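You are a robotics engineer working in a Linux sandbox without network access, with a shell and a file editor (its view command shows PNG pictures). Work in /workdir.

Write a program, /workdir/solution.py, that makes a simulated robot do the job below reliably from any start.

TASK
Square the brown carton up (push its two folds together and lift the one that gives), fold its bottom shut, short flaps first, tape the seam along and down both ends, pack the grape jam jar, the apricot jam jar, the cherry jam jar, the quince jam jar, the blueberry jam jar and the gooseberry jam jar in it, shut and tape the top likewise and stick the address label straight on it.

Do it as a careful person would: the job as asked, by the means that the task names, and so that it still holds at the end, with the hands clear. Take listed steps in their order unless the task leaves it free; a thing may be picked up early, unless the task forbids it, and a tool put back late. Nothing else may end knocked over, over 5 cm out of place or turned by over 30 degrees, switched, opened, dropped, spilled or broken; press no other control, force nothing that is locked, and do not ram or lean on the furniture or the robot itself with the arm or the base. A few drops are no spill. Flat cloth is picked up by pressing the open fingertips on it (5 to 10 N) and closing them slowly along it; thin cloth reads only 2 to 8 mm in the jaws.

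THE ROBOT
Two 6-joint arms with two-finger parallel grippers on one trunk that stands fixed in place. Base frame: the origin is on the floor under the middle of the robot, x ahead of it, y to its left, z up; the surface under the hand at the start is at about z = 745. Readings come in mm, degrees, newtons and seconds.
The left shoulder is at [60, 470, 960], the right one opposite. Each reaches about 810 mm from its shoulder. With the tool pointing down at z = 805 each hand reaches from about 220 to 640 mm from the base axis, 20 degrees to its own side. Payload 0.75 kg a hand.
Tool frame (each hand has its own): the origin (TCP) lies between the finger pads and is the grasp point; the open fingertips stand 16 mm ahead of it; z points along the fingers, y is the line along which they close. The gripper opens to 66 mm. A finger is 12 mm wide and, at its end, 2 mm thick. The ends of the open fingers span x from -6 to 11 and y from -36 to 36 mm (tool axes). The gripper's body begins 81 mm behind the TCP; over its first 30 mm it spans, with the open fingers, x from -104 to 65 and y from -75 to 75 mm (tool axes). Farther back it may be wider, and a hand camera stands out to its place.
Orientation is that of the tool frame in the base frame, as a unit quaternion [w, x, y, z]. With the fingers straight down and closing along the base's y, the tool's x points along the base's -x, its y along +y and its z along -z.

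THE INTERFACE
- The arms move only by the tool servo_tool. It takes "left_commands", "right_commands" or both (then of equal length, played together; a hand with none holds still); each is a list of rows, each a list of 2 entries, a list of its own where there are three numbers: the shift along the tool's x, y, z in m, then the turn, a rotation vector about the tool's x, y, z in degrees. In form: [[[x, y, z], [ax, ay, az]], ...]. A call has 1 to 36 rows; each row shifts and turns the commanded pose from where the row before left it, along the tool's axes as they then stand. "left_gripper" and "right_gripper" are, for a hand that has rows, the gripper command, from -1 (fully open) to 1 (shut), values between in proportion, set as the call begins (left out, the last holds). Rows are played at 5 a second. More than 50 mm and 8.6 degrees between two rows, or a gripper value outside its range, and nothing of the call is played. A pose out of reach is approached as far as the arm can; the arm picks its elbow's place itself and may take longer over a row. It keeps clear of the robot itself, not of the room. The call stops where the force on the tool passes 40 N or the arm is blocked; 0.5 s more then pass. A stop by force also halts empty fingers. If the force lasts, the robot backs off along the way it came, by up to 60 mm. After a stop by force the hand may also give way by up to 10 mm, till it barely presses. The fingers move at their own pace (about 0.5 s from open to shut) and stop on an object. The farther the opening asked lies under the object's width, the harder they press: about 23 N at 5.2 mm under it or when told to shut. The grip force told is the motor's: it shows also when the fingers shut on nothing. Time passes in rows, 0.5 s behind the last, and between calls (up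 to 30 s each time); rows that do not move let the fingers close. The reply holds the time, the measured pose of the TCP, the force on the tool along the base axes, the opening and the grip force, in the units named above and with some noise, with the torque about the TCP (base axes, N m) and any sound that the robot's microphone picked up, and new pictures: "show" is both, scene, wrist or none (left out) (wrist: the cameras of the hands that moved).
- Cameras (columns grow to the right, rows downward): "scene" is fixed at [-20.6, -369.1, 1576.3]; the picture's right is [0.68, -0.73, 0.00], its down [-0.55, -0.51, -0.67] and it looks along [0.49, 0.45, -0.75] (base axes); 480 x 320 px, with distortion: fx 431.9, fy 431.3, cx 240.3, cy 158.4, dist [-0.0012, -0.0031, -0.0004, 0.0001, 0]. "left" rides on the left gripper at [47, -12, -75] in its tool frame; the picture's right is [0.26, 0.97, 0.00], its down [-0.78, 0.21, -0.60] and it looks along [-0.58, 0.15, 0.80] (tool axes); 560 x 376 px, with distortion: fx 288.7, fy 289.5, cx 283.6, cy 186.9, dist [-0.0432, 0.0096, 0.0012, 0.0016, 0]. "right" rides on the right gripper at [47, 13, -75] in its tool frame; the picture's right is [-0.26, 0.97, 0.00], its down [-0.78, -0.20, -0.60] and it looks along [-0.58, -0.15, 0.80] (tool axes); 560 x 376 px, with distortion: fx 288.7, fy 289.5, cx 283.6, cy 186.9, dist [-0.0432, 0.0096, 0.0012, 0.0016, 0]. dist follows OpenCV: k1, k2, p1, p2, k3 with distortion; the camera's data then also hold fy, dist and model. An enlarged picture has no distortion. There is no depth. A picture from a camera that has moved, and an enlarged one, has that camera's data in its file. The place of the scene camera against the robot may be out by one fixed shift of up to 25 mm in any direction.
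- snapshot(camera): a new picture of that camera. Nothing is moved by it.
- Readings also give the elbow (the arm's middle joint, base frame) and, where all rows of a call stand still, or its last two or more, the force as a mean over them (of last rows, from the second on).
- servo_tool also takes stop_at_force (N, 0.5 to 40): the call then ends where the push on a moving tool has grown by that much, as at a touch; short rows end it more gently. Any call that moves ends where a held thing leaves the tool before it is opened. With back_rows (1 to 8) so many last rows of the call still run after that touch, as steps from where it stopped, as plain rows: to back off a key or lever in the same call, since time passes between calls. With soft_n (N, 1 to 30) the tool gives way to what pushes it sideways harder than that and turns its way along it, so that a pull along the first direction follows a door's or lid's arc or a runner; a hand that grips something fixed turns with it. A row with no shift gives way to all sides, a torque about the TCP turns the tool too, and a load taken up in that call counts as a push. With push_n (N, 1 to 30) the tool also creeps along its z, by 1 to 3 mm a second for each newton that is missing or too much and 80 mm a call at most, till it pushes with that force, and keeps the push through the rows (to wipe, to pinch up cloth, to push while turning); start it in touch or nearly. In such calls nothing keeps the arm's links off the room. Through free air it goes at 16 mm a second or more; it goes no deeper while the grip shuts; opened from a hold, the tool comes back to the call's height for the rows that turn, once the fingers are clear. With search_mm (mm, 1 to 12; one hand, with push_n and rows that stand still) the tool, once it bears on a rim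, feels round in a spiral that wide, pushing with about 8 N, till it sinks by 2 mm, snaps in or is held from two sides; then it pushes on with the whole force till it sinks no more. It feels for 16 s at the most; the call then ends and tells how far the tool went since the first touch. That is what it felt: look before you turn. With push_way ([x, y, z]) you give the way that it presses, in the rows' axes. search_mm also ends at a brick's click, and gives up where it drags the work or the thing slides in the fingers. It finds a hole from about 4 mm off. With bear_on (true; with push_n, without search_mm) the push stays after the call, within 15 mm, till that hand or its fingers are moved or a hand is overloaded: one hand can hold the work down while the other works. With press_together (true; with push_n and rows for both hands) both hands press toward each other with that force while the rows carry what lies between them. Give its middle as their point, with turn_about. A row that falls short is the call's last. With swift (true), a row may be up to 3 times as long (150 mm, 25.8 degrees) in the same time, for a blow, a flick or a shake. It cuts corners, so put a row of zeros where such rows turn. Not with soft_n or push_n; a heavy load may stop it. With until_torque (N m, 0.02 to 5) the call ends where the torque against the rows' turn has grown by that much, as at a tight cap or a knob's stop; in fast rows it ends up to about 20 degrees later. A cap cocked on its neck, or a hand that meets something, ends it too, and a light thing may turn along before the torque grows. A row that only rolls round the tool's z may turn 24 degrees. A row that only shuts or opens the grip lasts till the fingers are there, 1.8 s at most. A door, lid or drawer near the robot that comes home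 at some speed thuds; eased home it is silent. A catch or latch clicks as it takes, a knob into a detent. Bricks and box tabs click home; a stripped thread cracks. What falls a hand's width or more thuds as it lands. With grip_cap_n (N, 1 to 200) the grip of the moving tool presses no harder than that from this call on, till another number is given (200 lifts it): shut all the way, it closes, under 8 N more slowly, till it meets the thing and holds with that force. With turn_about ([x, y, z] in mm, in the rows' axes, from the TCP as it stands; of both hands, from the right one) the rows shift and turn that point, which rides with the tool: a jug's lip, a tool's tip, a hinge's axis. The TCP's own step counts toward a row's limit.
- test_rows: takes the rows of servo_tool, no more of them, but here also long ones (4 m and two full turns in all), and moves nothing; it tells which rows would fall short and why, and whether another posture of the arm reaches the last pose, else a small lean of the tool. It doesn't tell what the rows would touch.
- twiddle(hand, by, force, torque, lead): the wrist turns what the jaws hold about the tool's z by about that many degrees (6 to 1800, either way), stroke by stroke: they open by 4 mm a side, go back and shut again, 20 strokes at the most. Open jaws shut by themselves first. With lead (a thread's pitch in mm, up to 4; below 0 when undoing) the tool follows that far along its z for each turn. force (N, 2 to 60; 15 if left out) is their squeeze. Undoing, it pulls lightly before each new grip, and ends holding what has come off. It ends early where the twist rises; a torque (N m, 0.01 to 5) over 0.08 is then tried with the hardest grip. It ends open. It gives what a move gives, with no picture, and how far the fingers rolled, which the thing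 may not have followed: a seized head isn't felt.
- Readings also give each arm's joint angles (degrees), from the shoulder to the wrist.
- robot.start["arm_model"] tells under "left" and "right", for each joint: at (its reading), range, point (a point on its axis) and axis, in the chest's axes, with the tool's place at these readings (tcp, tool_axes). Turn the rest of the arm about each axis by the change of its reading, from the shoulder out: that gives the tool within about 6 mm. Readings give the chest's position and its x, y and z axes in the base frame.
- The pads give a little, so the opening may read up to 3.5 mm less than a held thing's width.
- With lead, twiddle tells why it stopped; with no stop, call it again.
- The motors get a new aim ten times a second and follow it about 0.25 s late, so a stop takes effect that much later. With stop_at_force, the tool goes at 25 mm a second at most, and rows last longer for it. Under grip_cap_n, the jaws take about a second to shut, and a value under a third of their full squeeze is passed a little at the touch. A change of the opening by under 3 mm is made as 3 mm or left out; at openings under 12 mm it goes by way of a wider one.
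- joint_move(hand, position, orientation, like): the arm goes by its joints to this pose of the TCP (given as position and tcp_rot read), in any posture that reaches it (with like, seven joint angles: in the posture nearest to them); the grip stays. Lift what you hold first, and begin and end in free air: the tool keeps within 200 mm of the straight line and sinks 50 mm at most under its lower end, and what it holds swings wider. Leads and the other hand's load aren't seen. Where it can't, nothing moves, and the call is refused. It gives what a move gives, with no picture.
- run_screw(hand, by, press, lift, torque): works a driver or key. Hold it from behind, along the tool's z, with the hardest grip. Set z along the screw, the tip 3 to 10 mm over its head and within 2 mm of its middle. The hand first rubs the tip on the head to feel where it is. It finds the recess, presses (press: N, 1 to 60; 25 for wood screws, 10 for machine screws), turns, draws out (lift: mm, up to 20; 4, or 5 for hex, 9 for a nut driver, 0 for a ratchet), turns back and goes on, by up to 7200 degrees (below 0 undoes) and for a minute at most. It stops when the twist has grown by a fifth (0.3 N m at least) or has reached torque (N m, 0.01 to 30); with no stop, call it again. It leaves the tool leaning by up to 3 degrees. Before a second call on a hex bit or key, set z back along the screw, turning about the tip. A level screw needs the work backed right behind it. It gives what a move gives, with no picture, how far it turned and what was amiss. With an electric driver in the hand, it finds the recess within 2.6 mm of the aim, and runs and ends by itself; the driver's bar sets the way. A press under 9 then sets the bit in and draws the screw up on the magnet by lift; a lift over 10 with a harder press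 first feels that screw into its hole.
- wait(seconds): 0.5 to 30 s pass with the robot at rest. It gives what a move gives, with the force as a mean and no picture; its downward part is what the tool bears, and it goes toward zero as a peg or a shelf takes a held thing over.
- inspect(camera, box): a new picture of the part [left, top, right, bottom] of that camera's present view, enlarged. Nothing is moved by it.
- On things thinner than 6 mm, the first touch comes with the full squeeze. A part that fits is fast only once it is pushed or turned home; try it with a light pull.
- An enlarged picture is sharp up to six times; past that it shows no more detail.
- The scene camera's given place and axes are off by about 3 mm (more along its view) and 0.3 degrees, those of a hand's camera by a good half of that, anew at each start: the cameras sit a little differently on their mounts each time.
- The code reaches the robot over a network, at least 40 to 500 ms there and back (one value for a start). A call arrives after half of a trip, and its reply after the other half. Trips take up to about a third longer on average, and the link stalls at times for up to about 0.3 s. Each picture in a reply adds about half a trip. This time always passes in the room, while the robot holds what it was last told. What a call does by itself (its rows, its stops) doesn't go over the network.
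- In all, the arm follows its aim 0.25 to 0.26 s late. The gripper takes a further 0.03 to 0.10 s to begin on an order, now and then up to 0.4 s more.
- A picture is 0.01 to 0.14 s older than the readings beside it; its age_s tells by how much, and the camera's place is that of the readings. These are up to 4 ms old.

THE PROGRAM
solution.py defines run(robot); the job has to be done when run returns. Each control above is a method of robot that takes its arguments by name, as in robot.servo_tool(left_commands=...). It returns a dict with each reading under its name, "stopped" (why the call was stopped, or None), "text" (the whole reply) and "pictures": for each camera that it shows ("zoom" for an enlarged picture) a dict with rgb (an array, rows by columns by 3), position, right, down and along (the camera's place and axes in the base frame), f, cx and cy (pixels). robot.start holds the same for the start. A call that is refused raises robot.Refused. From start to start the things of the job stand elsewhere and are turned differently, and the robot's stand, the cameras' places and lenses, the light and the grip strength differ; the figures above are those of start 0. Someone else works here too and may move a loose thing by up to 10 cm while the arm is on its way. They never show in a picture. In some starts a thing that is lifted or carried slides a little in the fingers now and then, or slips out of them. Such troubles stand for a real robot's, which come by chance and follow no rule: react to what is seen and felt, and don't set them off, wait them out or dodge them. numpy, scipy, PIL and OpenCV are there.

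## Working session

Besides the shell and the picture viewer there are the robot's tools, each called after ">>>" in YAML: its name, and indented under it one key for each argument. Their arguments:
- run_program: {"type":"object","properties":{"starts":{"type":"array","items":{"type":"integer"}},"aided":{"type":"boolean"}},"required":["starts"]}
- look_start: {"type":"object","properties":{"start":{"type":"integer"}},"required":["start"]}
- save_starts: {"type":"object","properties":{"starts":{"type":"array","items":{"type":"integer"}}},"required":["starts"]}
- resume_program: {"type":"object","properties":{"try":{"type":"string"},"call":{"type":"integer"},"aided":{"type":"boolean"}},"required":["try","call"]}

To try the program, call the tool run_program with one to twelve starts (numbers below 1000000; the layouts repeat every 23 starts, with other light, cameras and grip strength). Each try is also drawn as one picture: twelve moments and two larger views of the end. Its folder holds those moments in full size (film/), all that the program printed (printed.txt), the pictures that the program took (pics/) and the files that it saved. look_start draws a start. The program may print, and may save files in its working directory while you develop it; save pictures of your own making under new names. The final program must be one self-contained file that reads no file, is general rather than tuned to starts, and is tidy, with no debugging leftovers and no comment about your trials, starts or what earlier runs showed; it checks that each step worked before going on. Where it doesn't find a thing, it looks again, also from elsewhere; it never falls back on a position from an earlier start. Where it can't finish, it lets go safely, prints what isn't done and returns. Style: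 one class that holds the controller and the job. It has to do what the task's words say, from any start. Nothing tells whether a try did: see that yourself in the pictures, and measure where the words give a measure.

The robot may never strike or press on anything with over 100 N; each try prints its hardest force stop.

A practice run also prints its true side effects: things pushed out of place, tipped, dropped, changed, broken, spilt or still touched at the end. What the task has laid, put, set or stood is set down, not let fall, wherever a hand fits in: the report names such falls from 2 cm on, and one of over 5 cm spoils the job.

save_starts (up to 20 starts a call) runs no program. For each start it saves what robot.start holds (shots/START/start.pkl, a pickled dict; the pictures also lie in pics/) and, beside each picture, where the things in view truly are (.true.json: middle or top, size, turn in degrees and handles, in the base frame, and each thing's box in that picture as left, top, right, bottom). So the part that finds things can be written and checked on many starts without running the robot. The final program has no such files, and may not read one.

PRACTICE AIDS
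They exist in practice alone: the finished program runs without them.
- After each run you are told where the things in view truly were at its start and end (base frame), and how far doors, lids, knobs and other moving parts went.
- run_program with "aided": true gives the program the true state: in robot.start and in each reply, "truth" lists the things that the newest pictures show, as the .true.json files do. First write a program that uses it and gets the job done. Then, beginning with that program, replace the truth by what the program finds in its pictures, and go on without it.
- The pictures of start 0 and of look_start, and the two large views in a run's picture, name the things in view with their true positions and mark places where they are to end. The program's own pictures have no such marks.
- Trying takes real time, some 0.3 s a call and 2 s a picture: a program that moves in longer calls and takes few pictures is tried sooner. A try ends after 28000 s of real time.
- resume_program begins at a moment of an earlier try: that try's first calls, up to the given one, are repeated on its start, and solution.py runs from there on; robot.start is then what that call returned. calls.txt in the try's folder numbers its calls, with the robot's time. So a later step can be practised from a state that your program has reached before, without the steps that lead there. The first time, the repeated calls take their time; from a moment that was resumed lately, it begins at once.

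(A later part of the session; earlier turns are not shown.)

```bash
cd /workdir && cat p3_ctl.py p4_vis.py
```

```text
class Packer:
    """The controller of both arms, the camera work and the job.

    Whatever goes wrong in a step raises RuntimeError; the step is then tried anew from a fresh look.
    """

    def __init__(self, robot):
        self.robot, self.last = robot, robot.start
        self.arm = dict(AS_READ)
        self.errors = {hand: np.zeros(14) for hand in HANDS}
        self.load = {hand: NO_LOAD for hand in HANDS}
        self.command, self.q, self.slack, self.push = {}, {}, {}, {}
        self.things = {"unseen": [block((0, -900, 0), (900, 900, TABLE + 110)),
                                  block((0, -320, 0), (20, 320, 400), vec(590, 0, TABLE), rot(EY, 20))]}
        self.tint = {hand: np.zeros(2) for hand in HANDS}
        self.places, self.doubts, self.way_back = {}, {}, {}
        self.box, self.gun_home, self.seat, self.swerve = None, None, GRASP, 0
        self.heard, self.strips = "", [0, 0]
        for hand in HANDS:
            self.resync(hand)

    # ------------------------------------------------------------------ arm control

    def call(self, tool, **arguments):
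        reply = getattr(self.robot, tool)(**arguments)
        if "left_position" in reply:
            self.last = reply
        self.heard += str(reply.get("heard", ""))
        return reply

    def read_pose(self, hand):
        w, x, y, z = self.last[hand + "_tcp_rot"]
        return vec(*self.last[hand + "_position"]), Rotation.from_quat([x, y, z, w]).as_matrix()

    def read_joints(self, hand):
        q = np.delete(vec(*self.last[hand + "_joint angles"]), 2)
        exact = ik(AS_READ[hand], self.read_pose(hand), q)
        return q if exact is None or abs(exact - q).max() > 1 else exact

    def measured(self, hand):
        """Where the tool truly is."""
        return fk(self.arm[hand], self.read_joints(hand) + self.errors[hand][:6])

    def aim(self, hand):
        """Where the tool was last meant to be."""
        return fk(self.arm[hand], self.q[hand])

    def lag(self, hand, spot=TIP):
        """How far a point of the tool is from where it was meant to be."""
        (p, R), (p0, R0) = self.measured(hand), self.aim(hand)
        return p + R @ spot - p0 - R0 @ spot

    def resync(self, hand):
        """Take the present pose as the commanded one, as the robot does after a stop."""
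        self.command[hand] = self.read_pose(hand)
        self.q[hand] = self.read_joints(hand) + self.errors[hand][:6]
        self.slack[hand], self.push[hand] = np.zeros(6), np.r_[0, 0, 0, TIP]

    def release(self, hand):
        """Note that the hand holds nothing any more."""
        self.load[hand] = NO_LOAD
        self.way_back.pop(hand, None)

    def motor_pose(self, hand):
        """The pose to command so that the soft joints come to their aim against gravity, friction and the push."""
        give = sag(self.arm[hand], self.q[hand], self.load[hand], self.push[hand])
        drag = (FRICTION + FRICTION_OF_LOAD * abs(give)) * self.slack[hand]
        return fk(AS_READ[hand], self.q[hand] - give + drag - self.errors[hand][:6])

    def check(self, reply, hands):
        short = [hand for hand in hands if f"{hand} hand out of reach" in reply["text"]]
        for hand in HANDS if reply["stopped"] else short:
            self.resync(hand)
        for hand in hands:
            if f"({hand} hand): the held thing left" in (reply["stopped"] or ""):
                self.release(hand)
        if reply["stopped"] or short:
            raise RuntimeError(reply["stopped"] or f"the {short[0]} hand fell short")

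    def play(self, paths, grips=None, pushes=None, **options):
        """Move the hands through their lists of poses together, and let them come to rest.

        On the way each hand's push goes over to the one given: a force and, if not the fingertips, its place.
        """
        count, plans = max(len(poses) for poses in paths.values()), {}
        for hand, poses in paths.items():
            angles = follow(self.arm[hand], poses, self.q[hand])
            if angles is None or margin(angles - self.errors[hand][:6]) < 1.5:
                raise RuntimeError(f"the {hand} hand can't reach its place")
            angles = [self.q[hand], *angles] + [angles[-1]] * (count + 2 - len(poses))
            slack, old, plans[hand] = self.slack[hand], self.push[hand], []
            new = np.r_[(pushes or {}).get(hand, old), TIP][:6]
            for k, (before, q) in enumerate(zip(angles, angles[1:])):
                slack = np.clip(slack + (q - before) / 0.15, -1, 1)
                plans[hand].append((q, slack, old + (new - old) * min(1, (k + 1) / count)))
            plans[hand].append((angles[-1], np.zeros(6), new))
        for first in range(0, count + 3, 36):
            arguments = dict(options)
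            for hand, plan in plans.items():
                rows = arguments[hand + "_commands"] = []
                for self.q[hand], self.slack[hand], self.push[hand] in plan[first:first + 36]:
                    (p0, R0), (p, R) = self.command[hand], self.motor_pose(hand)
                    share = 1 / max(1, np.linalg.norm(p - p0) / 49, np.linalg.norm(rotvec(R0.T @ R)) / 8.5)
                    shift, turn = share * (p - p0), share * rotvec(R0.T @ R)
                    rows.append([(shift @ R0 / 1000).tolist(), turn.tolist()])
                    self.command[hand] = p0 + shift, R0 @ rot(turn)
                if hand in (grips or {}):
                    arguments[hand + "_gripper"] = float(1 - np.clip(grips[hand], 0, 66) / 33)
            self.check(self.call("servo_tool", **arguments), paths)

    def move(self, hand, *waypoints, step=20.0, turn=6.0, about=TIP, grip=None, push=None, **options):
        poses = line(self.aim(hand), waypoints or [self.aim(hand)] * 2, step, turn, about)
        self.play({hand: poses}, None if grip is None else {hand: grip},
                  None if push is None else {hand: np.r_[push, about]}, **options)

    def move_both(self, makers, *keys, step=12.0, grip=None, pushes=None):
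        """Both hands go in step through the poses that their makers give for the keys."""
        paths = {hand: [self.aim(hand)] for hand in HANDS}
        for key in keys:
            legs = {hand: line(paths[hand][-1], [makers[hand](*key)], step) for hand in HANDS}
            count = max(len(leg) for leg in legs.values())
            for hand, leg in legs.items():
                (p0, R0), (p, R) = paths[hand][-1], leg[-1]
                paths[hand] += [tips_at((p0 + R0 @ TIP) * (1 - t) + (p + R @ TIP) * t, R0 @ rot(rotvec(R0.T @ R), t))
                                for t in np.arange(1, count + 1) / count]
        self.play({hand: poses[1:] for hand, poses in paths.items()},
                  None if grip is None else dict.fromkeys(HANDS, grip), pushes)

    def shift(self, hand, by, **options):
        self.move(hand, moved(self.aim(hand), by), **options)

    def grip(self, hand, width, **options):
        self.move(hand, grip=width, **options)
        return self.last[hand + "_gripper_width"]

    def settle(self, hand, within=1.2):
        """In free air, close up on the aim."""
        for _ in range(4):
            if np.linalg.norm(self.lag(hand)) < within:
                return
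            error = self.q[hand] - self.read_joints(hand) - self.errors[hand][:6]
            self.slack[hand] = np.sign(error) * (abs(error) * LEVERS > within / 4)
            self.play({hand: [self.aim(hand)]})

    def bear(self, hand, force, spot=TIP, most=12.0):
        """Press with the force, and tell how far from the aim the surface was met; the aim goes there."""
        way, total = unit(force), 0.0
        self.move(hand, push=force, about=spot)
        for _ in range(3):
            further = np.clip(total + self.lag(hand, spot) @ way, -most, most) - total
            if abs(further) < 1.5:
                break
            self.shift(hand, further * way, step=3)
            total += further
        return total * way

    def glide(self, hand, q):
        """Take a load gently to these joint angles, if the wrist needn't go straight on the way."""
        start = self.q[hand]
        if not self.load[hand][0] or min(start[4] * np.sign(q[4]), abs(q[4])) < 12:
            return False
        shares = (1 - cos(np.linspace(0, 180, 4 + int((abs(q - start) * LEVERS).max() / 13)))) / 2
        self.play({hand: [fk(self.arm[hand], start + share * (q - start)) for share in shares[1:]]})
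        return True

    def swing(self, hand, q):
        """Go straight to these joint angles, by the joints."""
        before = self.q[hand]
        self.q[hand], self.slack[hand], self.push[hand] = q, np.zeros(6), np.r_[0, 0, 0, TIP]
        position, axes = self.motor_pose(hand)
        x, y, z, w = Rotation.from_matrix(axes).as_quat().tolist()
        try:
            reply = self.call("joint_move", hand=hand, position=position.tolist(), orientation=[w, x, y, z],
                              like=np.insert(q - self.errors[hand][:6], 2, 0).tolist())
        except self.robot.Refused:
            self.q[hand] = before
            return False
        self.command[hand] = position, axes
        self.check(reply, [hand])
        if abs(self.read_joints(hand) + self.errors[hand][:6] - q).max() > 15:
            self.q[hand] = ik(self.arm[hand], self.aim(hand), self.read_joints(hand))
            raise RuntimeError(f"the {hand} arm came into another posture")
        return True

    # ------------------------------------------------------------------ planning

    def fixed(self, *but):
        """Blocks round everything on the table but the carton and the things named."""
        return [PLATFORM] + [b for name, blocks in self.things.items() if name not in but for b in blocks]

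    def other_arm(self, hand):
        other = HANDS[hand == "left"]
        return arm_blocks(self.arm[other], self.q[other])

    def around(self, hand):
        """Blocks round all that a hand has to keep clear of on its way."""
        return self.fixed() + self.other_arm(hand) + ([] if self.box is None else plates(self.box))

    def suits(self, hand, poses, blocks=None, width=66.0, q=None):
        """How well a path suits the arm (below 0: not at all), and its joint angles in the best posture."""
        arm = self.arm[hand]
        if any(ik(arm, pose) is None for pose in poses):
            return -999.0, None
        poses = line(poses[0], poses, 35, 12)
        firsts = [ik(arm, poses[0], flip=flip) for flip in (0, 1)] if q is None else [q]
        angles = max((follow(arm, poses, first) for first in firsts), key=comfort)
        value, blocks = comfort(angles), self.fixed() if blocks is None else blocks
        if value > -15 and blocks:
            value = min(value, min(clearance(arm, q, blocks, width) for q in angles) - 3)
        return value, angles

    def choose(self, hand, maker, options, keys, blocks=None, width=66.0):
        """The maker of poses bound to the option that suits the arm at the keys, and how well it does."""
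        def score(option):
            return self.suits(hand, [maker(*option, *key) for key in keys], blocks, width)[0]

        option, value = best(options, score)
        self.note("choose", hand, round(value), option)
        return partial(maker, *option or ()), value

    def plan(self, hand, *arguments, **options):
        maker, value = self.choose(hand, *arguments, **options)
        if value < -8:
            raise RuntimeError(f"the {hand} hand has no room")
        return maker

    def room(self, hand, q, blocks):
        """The distance of the arm and its load from the blocks."""
        room, points = clearance(self.arm[hand], q, blocks), self.load[hand][2]
        if len(points):
            p, R = fk(self.arm[hand], q)
            room = min(room, gaps(p + points @ R.T, blocks).min())
        return room

    def route(self, hand, goal, wide=30):
        """Joint angles by way of which the arm gets to the goal through free air, if it can with so wide a berth."""
        arm, start = self.arm[hand], self.q[hand]
        blocks = self.around(hand) + [TABLE_TOP]
        ends = [(q, self.room(hand, q, blocks)) for q in (start, goal)]

        def free(a, b):
            return all(self.room(hand, q, blocks) >= min(wide, *[room - 3 + abs(q - end).max() / 2 for end, room in ends])
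                       for q in np.linspace(a, b, 3 + int(abs(b - a).max() / 3))[1:-1])

        def exits(q):
            pose = fk(arm, q)
            ways = [ik(arm, moved(backed(pose, back), up * EZ), q)
                    for up, back in ((70, 0), (50, 50), (0, 80), (150, 0), (130, 80))]
            return [[]] + [[way] for way in ways if margin(way) > 6 and free(q, way)]

        if free(start, goal):
            return [goal]
        random = np.random.default_rng(0)
        pairs = sorted(product(exits(start), exits(goal)), key=lambda pair: len(pair[0] + pair[1]))
        for attempt in range(len(pairs) + 400):
            (out, back), between = pairs[attempt % len(pairs)], []
            if attempt >= len(pairs):
                share = random.random(6) if attempt % 2 else random.random()
                q = start + (goal - start) * share + random.normal([0, -15, -10, 0, 0, 0], [15, 15, 15, 20, 20, 20])
                if margin(q) < 8 or abs(q[4]) < 12 or q[2] < 30 or self.room(hand, q, blocks) < wide:
                    continue
                between = [q]
            legs = (out or [start]) + between + (back or [goal])
            if all(free(a, b) for a, b in zip(legs, legs[1:])):
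                return out + between + back + [goal]
        if wide > 6:
            return self.route(hand, goal, wide - 12)
        raise RuntimeError(f"the {hand} arm finds no free way")

    def go(self, hand, *poses):
        """Travel through free air to the first pose, in the posture that suits all of them best."""
        value, angles = self.suits(hand, poses, [])
        if value < -10:
            raise RuntimeError(f"the {hand} hand can't reach its place")
        legs = self.route(hand, angles[0])
        while legs:
            if self.glide(hand, legs[0]) or self.swing(hand, legs[0]):
                legs.pop(0)
            elif abs(legs[0] - self.q[hand]).max() > 8:
                legs.insert(0, (legs[0] + self.q[hand]) / 2)
            else:
                raise RuntimeError(f"the {hand} arm finds no free way")

    def go_both(self, makers, keys):
        for hand in HANDS:
            self.go(hand, *[makers[hand](*key) for key in keys])

    def park(self, hand):
        """Take the hand aside, to where its camera overlooks the middle of the table."""
        pose = looking(hand, vec(350, 0, TABLE + 80), 78 * SIDE[hand], 45, 520)
        if np.linalg.norm(self.aim(hand)[0] - pose[0]) > 20:
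            self.go(hand, pose)
        if self.last[hand + "_gripper_width"] < 60:
            self.grip(hand, 66)

    # ------------------------------------------------------------------ cameras

    def view(self, hand):
        """A new picture of a hand's camera, with the camera put where it truly is."""
        picture = self.call("snapshot", camera=hand)["pictures"][hand]
        axes = Rotation.from_matrix(np.c_[picture["right"], picture["down"], picture["along"]]).as_matrix()
        p, R = self.read_pose(hand)
        view = {key: picture[key] for key in ("rgb", "f", "fy", "cx", "cy", "dist")}
        view.update(hand=hand, q=self.read_joints(hand), in_tool=((picture["position"] - p) @ R, R.T @ axes),
                    tool=self.measured(hand), arm=self.other_arm(hand), tint=self.tint[hand],
                    clear=clear_of_fingers(picture["rgb"]))
        view["C"], view["R"] = camera_pose(view, self.errors[hand])
        return view

    def survey(self):
        """Pictures of the whole table from both hands, in varied postures."""
        stations = [(350, 420, 1070, 0, 15, 0), (420, 560, 1080, 75, 8, 0), (340, 240, 1060, 25, 15, 0),
                    (330, 190, 1050, 95, 0, 0), (250, 310, 960, 110, 30, -40), (430, 140, 920, 0, -20, -30),
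                    (290, 20, 1030, -10, 40, 50), (400, 40, 980, -80, 40, 50), (280, 290, 1040, -30, 40, 30)]
        views = []
        for hand in HANDS:
            self.park(hand)
        for hand, s in SIDE.items():
            for x, y, z, yaw, pitch, roll in stations:
                self.go(hand, (vec(x, -s * y, z), down(s * yaw, pitch, s * roll)))
                views.append(self.view(hand))
            self.park(hand)
        return views

    def calibrate(self, views, pairs, rays, blocks=()):
        """Find the errors of both arms and their cameras that make all views agree.

        The marks that the pairs of rays go to lie on the table or on top of the blocks.
        """
        spread = np.tile([2, 0.4, 0.4, 3, 3, 3, 1.8, 1.8, 1.8, 0.18, 0.18, 0.18, 0.2, 0.2], 2)

        def on_table(x):
            errors = dict(zip(HANDS, x.reshape(2, -1)))
            C, R = (np.array(a)[pairs] for a in zip(*[camera_pose(view, errors[view["hand"]]) for view in views]))
            ways = np.einsum("nkij,nkj->nki", R, rays)
            ways /= -ways[..., 2:]
            return C + ways * (C[..., 2:] - TABLE), ways

        def misfit(x):
            gap, parallax = (a[:, 0, :2] - a[:, 1, :2] for a in on_table(x))
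            return (gap - heights[:, None] * parallax).ravel()

        x, heights = np.concatenate([self.errors[hand] for hand in HANDS]), np.zeros(len(pairs))
        places, ways = on_table(x)
        for height in np.arange(0, 78, 0.5) if blocks else ():
            heights[gaps((places - height * ways).mean(1), blocks) <= 0.25] = height
        for scale in (4, 2, 1.5, 1, 1, 1, 1) if blocks else (30, 15, 8, 5, 4, 3, 3):
            r = misfit(x)
            J = np.array([misfit(x + d) - r for d in np.eye(len(x)) * 1e-3]).T / 1e-3
            weighted = J.T * (0.1 / (scale**2 + (r * r).reshape(-1, 2).sum(1).repeat(2)))
            x = x - np.linalg.solve(weighted @ J + np.diag(spread**-2), weighted @ r + x / spread**2)
        self.note("calibrated", len(pairs), np.median(abs(misfit(x))).round(2), x.reshape(2, -1).round(2).tolist())
        if blocks and np.median(abs(misfit(x))) > 1.2:
            raise RuntimeError("the pictures don't agree")
        for hand, errors in zip(HANDS, x.reshape(2, -1)):
            self.q[hand] = self.q[hand] + (errors - self.errors[hand])[:6]
            self.errors[hand], self.arm[hand] = errors, arm_at(hand, errors[12:])
        for view in views:
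            view["C"], view["R"] = camera_pose(view, self.errors[view["hand"]])

    def look(self, hand, target, yaw, rises=(60, 70, 50), distances=(340, 300, 400)):
        """A view of the target from about this direction, as near to it as suits the arm."""
        options = [(target, yaw + turn, rise, distance) for turn in (0, 20, -20, 40, -40, 70, -70)
                   for distance in distances for rise in rises]
        self.go(hand, self.plan(hand, partial(looking, hand), options, [()], self.around(hand))())
        if self.last[hand + "_gripper_width"] < 60:
            self.grip(hand, 66)
        return self.view(hand)

    def put(self, name, place):
        self.places[name], self.things[name] = place, bulk(name, place)

    def sight(self, name, views, guess, span, turns=(0,), spread=(10, 10, 6), lead=None):
        """Search the views for a thing round the guess, and tell whether it was found."""
        taken = [place for other, place in self.places.items() if other != name and {name, other} <= set(JARS)]
        place, support = locate(views, *LOOKS[name], guess, spread, span, turns, lead=lead, taken=taken)
        self.note_sight(name, place, support)
        if borne_out(support) > 0.33:
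            self.put(name, place)
        return borne_out(support) > 0.33

    def sight_all(self, views):
        """Search the survey for all things, each in its part of the table; lids least like the card come first."""
        self.places, missing = {}, []
        for name in sorted(JARS, key=lambda name: -abs(HUES[name][0] - HUES["apricot"][0])):
            guess = np.mean([*self.places.values()] or [vec(440, 330, LID_LEVEL)], 0)
            if not self.sight(name, views, guess, 290 - 25 * len(self.places), spread=(10, 10, 0)):
                missing.append(name)
        missing += [name for name, x, y, span, turns in (("tape gun", 330, -450, 200, range(-40, 41, 8)),
                                                         ("label", 480, -260, 200, range(-60, 61, 10)))
                    if not self.sight(name, [view for view in views if view["hand"] == "right"], vec(x, y, 0), span, turns)]
        if missing:
            raise RuntimeError("not to be seen: " + ", ".join(missing))
        jars = np.array([self.places[name][:2] for name in JARS])
        guess = vec(*np.median(jars, 0), yaw_of(np.linalg.svd(jars - jars.mean(0))[2][0]))
        if not self.sight("board", views, guess, 40, range(-30, 31, 10)):
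            self.put("board", guess)
        if not self.sight("leaflet", views[::2], vec(630, 0, 0), 120, range(-24, 25, 6), (20, 20, 8)):
            self.put("leaflet", vec(590, 0, 0))
        flat, _ = locate(views[2::3] + views[6::9], "card", plates, carton(400, 0, 0, 90, 2),
                         CARTON_SPREAD * (np.arange(13) < 3), 170, range(-90, 90, 8))
        self.box = max((flat, changed(flat, yaw=wrap(flat[2] + 180))), key=partial(slots_in, views))

    def find_things(self):
        """Survey the table, calibrate the arms on its grain, and find everything on it."""
        views = self.survey()
        marks = common_marks(views)
        self.calibrate(views, *marks)
        for hand in HANDS:
            self.tint[hand][:] = table_tint([view for view in views if view["hand"] == hand])
        self.sight_all(views)
        self.calibrate(views, *marks, self.fixed("tape gun", "leaflet", "unseen")[1:] + plates(self.box))
        self.sight_all(views)
        self.things.pop("unseen", None)
        self.find_carton()

    def find(self, hand, name, yaw, aside=(0, 0, 0), **options):
        """Look at a thing, and from elsewhere too, until it is seen twice at one place."""
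        views = []
        for turn, span, turned in ((0, 110, 32), (50, 110, 32), (-50, 160, 64), (0, 220, 96), (50, 220, 96)):
            before, turns = self.places[name], (0,) if name in JARS else range(-turned, turned + 1, 8)
            views.append(self.look(hand, vec(*before[:2], TABLE + 60) + aside, yaw + turn, **options))
            if self.sight(name, views[-2:], before, span, turns, lead=1) and abs(self.places[name] - before).max() < 7:
                return
        raise RuntimeError(f"the {name} isn't to be seen")

    def find_carton(self, *guesses, hands=HANDS):
        """Look at the carton, which should be near one of these states; if it isn't, search for it."""
        guesses = guesses or [self.box]
        self.box = guesses[0]
        for hand in hands:
            self.park(hand)
        views, others = [self.view(hand) for hand in hands], self.fixed("leaflet")[1:]
        found = fit_carton(views, guesses, others)
        if borne_out(found[1]) < 0.55 or abs(found[0] - self.box)[:2].max() > 45:
            self.box = found[0]
            for hand in hands:
                views.append(self.look(hand, carton_pose(self.box)[0], 45 * SIDE[hand], (55, 45), (450, 400)))
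                self.park(hand)
            found = fit_carton(views, [found[0], *guesses], others)
        if borne_out(found[1]) < 0.52:
            found = likeliest([found, fit_carton(views, postures(found[0]), others, 170, range(-180, 180, 10))], 15)
        self.note_box(views, guesses, *found)
        if borne_out(found[1]) < 0.38:
            self.box = guesses[0]
            raise RuntimeError("the carton isn't to be seen")
        self.box = plainest(found[0])
        if self.box[4] < 15:
            ways = [changed(self.box, yaw=wrap(self.box[2] + turn)) for turn in (0, 180)]
            self.box = max(ways, key=lambda way: slots_in(views, way) + 0.1 * cos(way[2] - guesses[0][2]))

    def check_place(self, name, before, place, support, least=0.37):
        """Have a thing looked for that doesn't seem to be at its place, unless it has just been found there again."""
        doubted = self.doubts.pop(name, before + 99)
        if abs(place - before)[:3].max() < 7 and (support - least).sum() > -0.5:
            return place
        if abs(doubted - before)[:3].max() < 5:
            return before
        self.doubts[name] = before
        raise RuntimeError(f"the {name} isn't where it was")

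    def confirm(self, *hands):
        """Just before a touch: the carton's state, if it is still where it was seen."""
        views = [self.view(hand) for hand in hands or HANDS]
        found = locate(views, "card", plates, self.box, carton_spread(self.box), 110, (0, -12, 12),
                       self.fixed("leaflet")[1:], 8)
        self.note_box(views, [self.box], *found)
        return self.check_place("carton", self.box, *found, 0.25)

    def confirm_thing(self, hand, name):
        """Likewise for another thing."""
        found = fit([self.view(hand)], *LOOKS[name], self.places[name], (5, 5, 0.5) if name in JARS else (2, 2, 2))
        self.note_sight(name, *found)
        return self.check_place(name, self.places[name], *found)
```

```bash
cd /workdir && cat p2_img.py p2b_fit.py
```

```text
# ---------------------------------------------------------------------- pictures

def project(view, points):
    """Pixels of base-frame points in a view; points behind the camera land far outside."""
    X = (np.asarray(points, float) - view["C"]) @ view["R"]
    z = np.maximum(X[..., 2], 1e-3)
    x, y = np.clip(X[..., 0] / z, -2, 2), np.clip(X[..., 1] / z, -2, 2)
    k1, k2, p1, p2, _ = view["dist"]
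    r2 = x * x + y * y
    g = 1 + k1 * r2 + k2 * r2 * r2
    return np.stack([view["cx"] + view["f"] * (x * g + 2 * p1 * x * y + p2 * (r2 + 2 * x * x)),
                     view["cy"] + view["fy"] * (y * g + p1 * (r2 + 2 * y * y) + 2 * p2 * x * y)], -1)


def sample(image, pixels, nearest=False):
    """The image's values at an array of pixels; zero outside."""
    u = np.asarray(pixels, np.float32)
    if not u.size:
        return np.zeros(u.shape[:-1] + image.shape[2:])
    flat = u if u.ndim == 3 else u.reshape(1, -1, 2)
    out = cv2.remap(image, flat[..., 0], flat[..., 1], cv2.INTER_NEAREST if nearest else cv2.INTER_LINEAR)
    return out.reshape(u.shape[:-1] + image.shape[2:])


def clear_of_fingers(rgb):
    """Mask of a hand's picture without the large black shapes at its lower rim."""
    level = cv2.GaussianBlur(rgb.max(2), (0, 0), 1.5)
    dark = (level < 0.27 * np.percentile(level, 85)).astype(np.uint8)
    _, parts = cv2.connectedComponents(cv2.morphologyEx(dark, cv2.MORPH_OPEN, np.ones((5, 5))))
    rim = np.r_[parts[-1], parts[110:, 0], parts[110:, -1]]
    return cv2.erode(1 - np.isin(parts, rim[rim > 0]).astype(np.uint8), np.ones((7, 7)), borderValue=0)


def camera_pose(view, errors):
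    """Where a hand's camera truly is, given the errors of the joints' zeros, of its seat and of the pedestal."""
    p, R = fk(arm_at(view["hand"], errors[12:]), view["q"] + errors[:6])
    place, axes = view["in_tool"]
    return p + R @ (place + errors[6:9]), R @ rot(errors[9:12]) @ axes


def table_features(view):
    """SIFT features of the view laid flat on the table: places, rays and descriptors."""
    cell, height = 1.25, TABLE + 5

    def laid(low, high, pitch):
        x, y = np.meshgrid(np.arange(low[0], high[0], pitch), np.arange(low[1], high[1], pitch))
        plane = np.stack([x, y, np.full(x.shape, height)], -1)
        pixels, near = project(view, plane), np.linalg.norm(plane - view["C"], axis=-1) < 2 * (view["C"][2] - TABLE)
        return plane, pixels, sample(cv2.erode(view["clear"], np.ones((7, 7))), pixels, nearest=True) * near

    plane, _, mask = laid((170, -750), (900, 750), 10)
    if mask.sum() < 50:
        return None
    plane, pixels, mask = laid(plane[mask > 0].min(0), plane[mask > 0].max(0), cell)
    flat = sample(cv2.cvtColor(view["rgb"], cv2.COLOR_RGB2GRAY), pixels)
    sift = cv2.SIFT_create(contrastThreshold=0.01, edgeThreshold=12)
    keys = {(round(k.pt[0]), round(k.pt[1])): k for k in sift.detect(flat, mask) if k.size > 3}
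    for key in keys.values():
        key.angle = 0
    keys, descriptors = sift.compute(flat, list(keys.values()))
    if len(keys) < 10:
        return None
    places = plane[0, 0] + cell * np.array([(*k.pt, 0) for k in keys])
    return places, (places - view["C"]) @ view["R"], np.sqrt(descriptors / descriptors.sum(1, keepdims=True))


def matched_rays(one, other):
    """Pairs of rays to the same marks on the table, from the features of two views."""
    distance = np.sqrt(np.maximum(2 - 2 * one[2] @ other[2].T, 0))
    distance[np.linalg.norm(one[0][:, None] - other[0], axis=2) > 95] = 2
    nearest, two = distance.argmin(1), np.partition(distance, 1, axis=1)
    mutual = distance.argmin(0)[nearest] == np.arange(len(nearest))
    i = np.flatnonzero(mutual & (two[:, 0] < np.minimum(0.85 * two[:, 1], 0.55)))
    if len(i) >= 10:
        _, inliers = cv2.findHomography(one[0][i, :2], other[0][nearest[i], :2], cv2.RANSAC, 2.5)
        if inliers is not None and inliers.sum() >= 10:
            i = i[inliers[:, 0] > 0][:80]
            return np.stack([one[1][i], other[1][nearest[i]]], 1)
    return np.zeros((0, 2, 3))


def common_marks(views):
    """For each mark that two views share: the numbers of those views, and their rays to it."""
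    features = [(k, found) for k, found in enumerate(map(table_features, views)) if found]
    matches = [((a, b), matched_rays(one, other)) for a, one in features for b, other in features if b < a]
    pairs = np.array([pair for pair, rays in matches for _ in rays])
    if len(pairs) < 200:
        raise RuntimeError("the table shows too few marks")
    return pairs, np.concatenate([rays for _, rays in matches])


# ---------------------------------------------------------------------- colours

def log_colours(rgb):
    """Log brightness, and the log ratios of red to green and of green to blue."""
    r, g, b = np.log(cv2.GaussianBlur(rgb.astype(np.float32), (0, 0), 0.7) + 6).transpose(2, 0, 1)
    return np.stack([(r + g) / 2, r - g, g - b], -1)


def table_tint(views):
    """By how much a camera's colour ratios on the table differ from those of its wood in white light."""
    x, y = np.meshgrid(np.arange(280, 600, 8), np.arange(-600, 600, 8))
    plane, seen = np.stack([x, y, np.full_like(x, TABLE)], -1), []
    for view in views:
        pixels = project(view, plane)
        seen.append(sample(log_colours(view["rgb"]), pixels)[sample(view["clear"], pixels, nearest=True) > 0, 1:])
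    red, yellow = np.concatenate(seen).T
    red, excess = red[red > 0.13], (yellow - red)[red > 0.13]
    wood = excess < np.percentile(excess, 20)
    for _ in range(6):
        wood = abs(excess - np.median(excess[wood])) < 0.05
    return np.median(red[wood]) + vec(0, np.median(excess[wood])) - WOOD


def likeness(view, colour):
    """How much each pixel looks like the named colour (0 to 1), and then its log colours; the view keeps the last."""
    if view.get("colour") != colour:
        light, red, yellow = (log_colours(view["rgb"]) - np.float32([0, *view["tint"]])).transpose(2, 0, 1)
        depth = np.hypot(red, yellow)
        if colour == "card":
            tests = (yellow - 0.92 * red - 0.1) / 0.09, (red - 0.04) / 0.05, light - 2.6
        elif colour == "white":
            tests = (0.22 - depth) / 0.1, (light - np.percentile(light, 85) + 0.45) / 0.3
        else:
            hue, width, least = HUES[colour]
            tests = 2 - 2 * abs(wrap(np.degrees(np.arctan2(yellow, red)) - hue)) / width, (depth - least) / 0.15, light - 3
        image = np.stack([np.prod(np.clip(tests, 0, 1), 0), light, red, yellow], -1).astype(np.float32)
        view.update(colour=colour, likeness=image)
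    return view["likeness"]


# ---------------------------------------------------------------------- fitting sheets to pictures
# A sheet is a block whose faces look along its y. A shape makes sheets of a row of numbers: x, y, yaw and more.

def level(middle, yaw, length, width, thickness=0.1):
    return middle, rot(EZ, yaw) @ rot(EX, 90), vec(length, thickness, width) / 2


def disc(middle, radius, thickness):
    return [level(middle, yaw, 2 * radius, 0.27 * radius, thickness) for yaw in range(0, 180, 15)]


def lid_shape(x):
    return disc(x - 5 * EZ, JAR_RADIUS - 1, 10)


def gun_shape(x):
    middle, axes = vec(*x[:2], GUN_LEVEL), rot(EZ, x[2])
    return [level(middle + 5 * axes[:, 0], x[2], 134, 22, 20), *disc(middle + axes @ ROLL + 26 * EZ, 38, 0.1)]


def label_shape(x, height=LABEL_LEVEL):
    return [level(vec(*x[:2], height), x[2], LABEL_LENGTH, LABEL_WIDTH)]


def board_shape(x):
    return [level(vec(*x[:2], TABLE + 5), x[2], 270, 180, 10)]


def leaflet_shape(x):
    return [block((-210, 0, 0), (210, 2, 282), vec(*x[:2], TABLE), rot(EZ, x[2] - 90) @ rot(EX, -20))]


LOOKS = {"tape gun": ("red", gun_shape), "label": ("white", label_shape), "board": ("card", board_shape),
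         "leaflet": ("white", leaflet_shape), **{name: (name, lid_shape) for name in JARS}}


def first_hits(origin, ways, blocks):
    """For rays along unit ways: the number of the first block met (-1 for none), and how far off it is."""
    middles, axes, halves = map(np.array, zip(*blocks))
    start = np.einsum("bj,bjk->bk", origin - middles, axes)
    step = 1 / (np.einsum("nj,bjk->nbk", ways, axes, optimize=True) + 1e-9)
    near, far = (-start * step - halves * abs(step)).max(2), (-start * step + halves * abs(step)).min(2)
    distance = np.where((near < far) & (near > 0), near, 9999)
    return np.where(distance.min(1) < 9999, distance.argmin(1), -1), distance.min(1)


@cache
def rim_of(length, width):
    """Points round a rectangle of these half sizes in the plane of x and z, and the outward ways there."""
    def spaced(half):
        return np.linspace(-half, half, 2 * max(1, round(half / 6)) + 1)[1::2]

    return np.array([(a * length, 0, t, a, 0, 0) for a in (-1, 1) for t in spaced(width)]
                    + [(t, 0, a * width, 0, 0, a) for a in (-1, 1) for t in spaced(length)])


def rims(sheets):
    """Points round the sheets: the number of each one's sheet, its place and its outward way."""
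    parts = [(k, middle, axes, rim_of(half[0], half[2])) for k, (middle, axes, half) in enumerate(sheets)]
    return (np.concatenate([[k] * len(rim) for k, _, _, rim in parts]),
            np.concatenate([middle + rim[:, :3] @ axes.T for _, middle, axes, rim in parts]),
            np.concatenate([rim[:, 3:] @ axes.T for _, _, axes, rim in parts]))


def seen_edges(origin, sheets, others=()):
    """The rim points that show as edges from a place: their numbers, places and ways across, and which are outline."""
    owner, points, outward = rims(sheets)
    _, axes, halves = map(np.array, zip(*sheets))
    normals, rays = axes[owner, :, 1], points - origin
    distance = np.linalg.norm(rays, axis=1, keepdims=True)
    across = np.cross(rays, np.cross(outward, normals))
    across *= (np.sign((across * outward).sum(1)) / np.linalg.norm(across, axis=1))[:, None]
    points = points + across * (halves[owner, 1] * abs((across * normals).sum(1)))[:, None]
    front, depth = first_hits(origin, (points - across - origin) / distance, [*sheets, *others])
    behind, beyond = first_hits(origin, (points + 3 * across - origin) / distance, sheets)
    flush = (behind >= 0) & (abs(beyond - distance[:, 0]) < 25) & (abs((axes[behind, :, 1] * normals).sum(1)) > 0.96)
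    i = np.flatnonzero(((front == owner) | (depth > distance[:, 0] - 8)) & ~flush)
    return i, points[i], across[i], behind[i] < 0


def edge_offsets(view, colour, points, across, outline, reach):
    """Each point's pixel, mm per pixel across its edge, how far that way the picture has an edge, and how clear."""
    pixels = project(view, points)
    normal = project(view, points + across) - pixels
    scale = np.linalg.norm(normal, axis=1, keepdims=True)
    normal, steps = normal / scale, np.arange(-16, 17) * np.maximum(0.7, reach * scale / 7)
    lines = pixels[:, None] + steps[..., None] * normal[:, None]
    profile = sum(sample(likeness(view, colour), lines + t * normal[:, None, ::-1] * (1, -1)) for t in range(-4, 5, 2)) / 5
    drop = 0.4 * (profile[:, :-4] - profile[:, 4:]) + 0.6 * (profile[:, 1:-3] - profile[:, 3:-1])
    contrast, steps = np.tanh(np.linalg.norm(drop[..., 1:], axis=-1) / 0.3), steps[:, 2:-2]
    strength = np.where(outline[:, None], 0.7 * drop[..., 0] + 0.3 * contrast, 0.7 * contrast).clip(0)
    weights = (strength * np.exp(-0.5 * (steps / (reach * scale + 0.7)) ** 2)) ** 6 + 1e-30
    weights *= abs(np.arange(steps.shape[1]) - weights.argmax(1)[:, None]) <= 2
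    weights /= weights.sum(1, keepdims=True)
    return pixels, normal / scale, (weights * steps).sum(1) / scale[:, 0], (weights * strength).sum(1)


def fit(views, colour, shape, start, spread, others=(), reaches=(10, 7, 5, 4, 3, 2, 2)):
    """Move the shape's numbers, by about their spread at most, till its edges lie on those in the views.

    Gives the numbers, and for each edge point in sight how well the pictures bear it out (0 to 1).
    """
    x, free, support = vec(*start), np.flatnonzero(spread), []
    for reach in reaches:
        sheets, support = shape(x), []
        moves = np.array([rims(shape(x + 0.1 * np.eye(len(x))[k]))[1] for k in free]) / 0.1 - rims(sheets)[1] / 0.1
        stiffness = vec(*spread)[free] ** -2
        H, pull = np.diag(stiffness), (start - x)[free] * stiffness
        for view in views:
            found = seen_edges(view["C"], sheets, [*others, *view["arm"]])
            clear = sample(view["clear"], project(view, found[1]), nearest=True) > 0
            if clear.any():
                i, points, across, outline = (part[clear] for part in found)
                pixels, normal, offset, strength = edge_offsets(view, colour, points, across, outline, reach)
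                J = ((project(view, points + moves[:, i]) - pixels) * normal).sum(2)
                weight = 0.3 * strength**2 / (reach**2 / 2 + offset**2)
                H, pull = H + J * weight @ J.T, pull + J @ (weight * offset)
                foreign = sample(likeness(view, colour), project(view, points - 5 * across))[:, 0] < 0.15
                support += list(np.where(foreign & outline & (colour == "card"), -0.3,
                                         np.minimum(strength / 0.45, 1) * np.exp(-(offset / 3.5) ** 2)))
        x[free] += np.linalg.solve(H, pull)
    return x, np.array(support)


def merit(support):
    """How much speaks for a fit, less what speaks against it."""
    return (support - 0.35).sum()


def likeliest(fits, lead=0):
    """The fit with the most merit, given the first one's lead."""
    return fits[np.argmax([merit(support) + lead * (k == 0) for k, (_, support) in enumerate(fits)])]


def borne_out(support):
    return support.sum() / (len(support) + 3)


def search(views, colour, shape, guess, span, turns, taken, pitch=8):
    """The three likeliest starts for a fit, from a sweep of the shape's outline over turns and places not taken."""
    grid = np.mgrid[-span:span + 1:pitch, -span:span + 1:pitch, :1].reshape(3, -1).T
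    for place in taken:
        grid = grid[np.linalg.norm(grid[:, :2] + guess[:2] - place[:2], axis=1) > 40]
    images = [np.where(view["clear"], likeness(view, colour)[..., 0] + 1, -99).astype(np.float32) for view in views]
    found = []
    for turn in turns:
        x, total = guess + turn * np.eye(len(guess))[2], -1e-6 * (grid**2).sum(1)
        sheets = shape(x)
        for view, image in zip(views, images):
            _, points, across, outline = seen_edges(view["C"], sheets)
            inside, outside = (sample(image, project(view, grid[:, None] + (points + side * pitch * across)[outline]), True)
                               for side in (-0.7, 0.7))
            total += np.where(np.minimum(inside, outside) > 0, inside - outside, 0).sum(1)
        x[:2] += grid[total.argmax(), :2]
        found.append((total.max(), x))
    return [x for _, x in sorted(found, key=lambda pair: -pair[0])[:3]]


def locate(views, colour, shape, guess, spread, span, turns=(0,), others=(), lead=None, taken=()):
    """The best fit of the shape within the span and the turns of the guess, which itself counts if it has a lead."""
    starts = [guess] * bool(lead) + search(views, colour, shape, guess, span, turns, taken)
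    return likeliest([fit(views, colour, shape, start, spread, others) for start in starts], lead or 0)


def carton_spread(state):
    """How far each of the carton's numbers may be off; the flaps of a flat or shut one stay as they are."""
    return CARTON_SPREAD * ((np.arange(13) < 5) | (state[4] > 15 and not is_shut(state)))


def fit_carton(views, guesses, others, span=110, turns=(0, -8, 8, -16, 16)):
    """The carton's state that suits the views best, near one of the guesses or with another skew and other flaps."""
    def from_(start):
        return fit(views, "card", plates, start, carton_spread(start), others)

    def scan(k, values):
        one = np.arange(13) == k
        trials = [fit(views, "card", plates, np.where(one, value, found[0]), one * 12, others, (7, 4, 2)) for value in values]
        return likeliest([found, from_(likeliest(trials)[0])], 5)

    found = likeliest([locate(views, "card", plates, guess, carton_spread(guess), span, turns, others, 3)
                       for guess in guesses], 12)
    found = scan(4, range(5, 140, 15))
    if carton_spread(found[0])[5]:
        for k in range(5, 9):
            found = scan(k, range(-30, 106, 15))
    for jolt in np.random.default_rng(0).normal(0, 0.35, (8, 13)) * CARTON_SPREAD * (np.arange(13) < 5):
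        found = likeliest([found, from_(found[0] + jolt)], 2)
    return from_(plainest(found[0]))


def slots_in(views, flat):
    """How much darker than the card beside them the places are where the flat's upper side should have its slots."""
    middle, u, v = ground(flat)
    across, along = np.arange(-11, 12) + SHORT - LONG, np.arange(58, 110, 4)
    depths = []
    for view, side in product(views, (-1, 1)):
        pixels = project(view, middle + 2 * BOARD * EZ + across[:, None, None] * u + side * along[:, None] * v)
        if sample(view["clear"], pixels, nearest=True).all():
            light = sample(likeness(view, "card"), pixels)[..., 1].mean(1)
            depths.append((np.minimum(light[:-8], light[8:]) - light[4:-4]).max())
    return np.mean(depths or 0)


def seat_of(x):
    """The point of the gun at the TCP and the tool's axes, in the gun's frame, from that point's x and z and the pitch."""
    return vec(x[0], 0, x[1]), down(0, -x[2])


def fit_seat(view):
    """How the gun sits in the jaws: roughly by the red patch that its handle makes, then by the handle's edges.

    The handle is so near the camera that it is fitted at five times its size.
    """
    def patch(x):
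        point, R = seat_of(x)
        points = 5 * (edges - point) @ R
        rays = (points - near["C"]) @ near["R"]
        hull = cv2.convexHull(project(near, points[abs(rays[:, :2]).max(1) < 1.9 * rays[:, 2]]).astype(np.int32))
        return redness[cv2.fillConvexPoly(np.zeros(redness.shape, np.uint8), hull, 1) > 0].sum()

    def handle(x):
        point, R = seat_of(x)
        return [(5 * (middle - point) @ R, R.T @ axes, 5 * half)
                for middle, axes, half in (level(vec(20, 0, 17), 0, 98, 13), block((-29, 10.9, -13), (67, 11, 12)))]

    (p, R), colours = view["tool"], likeness(view, "red")
    near = {**view, "C": 5 * (view["C"] - p) @ R, "R": R.T @ view["R"], "arm": []}
    edges = np.array([(x, a * y, b * z) for x, a, b, (y, z) in product(range(-65, 70, 2), (-1, 1), (-1, 1), ((11, 12), (6, 17)))])
    light, red = colours[..., 1], colours[..., 2] - colours[..., 3]
    redness = np.where(red > np.maximum(0.25, 14 * np.exp(-light)), 1, -np.clip(light - 3, 0, 0.6))
    starts = [max((vec(47, z, pitch) for pitch in np.arange(-25, 66, 1.5)), key=patch) for z in range(-11, 26, 2)]
    return likeliest([fit([near], "red", handle, start, (3, 2, 2), reaches=(10, 7, 5, 3, 2))
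                      for start in sorted(starts, key=patch, reverse=True)[:4]], 1)
```

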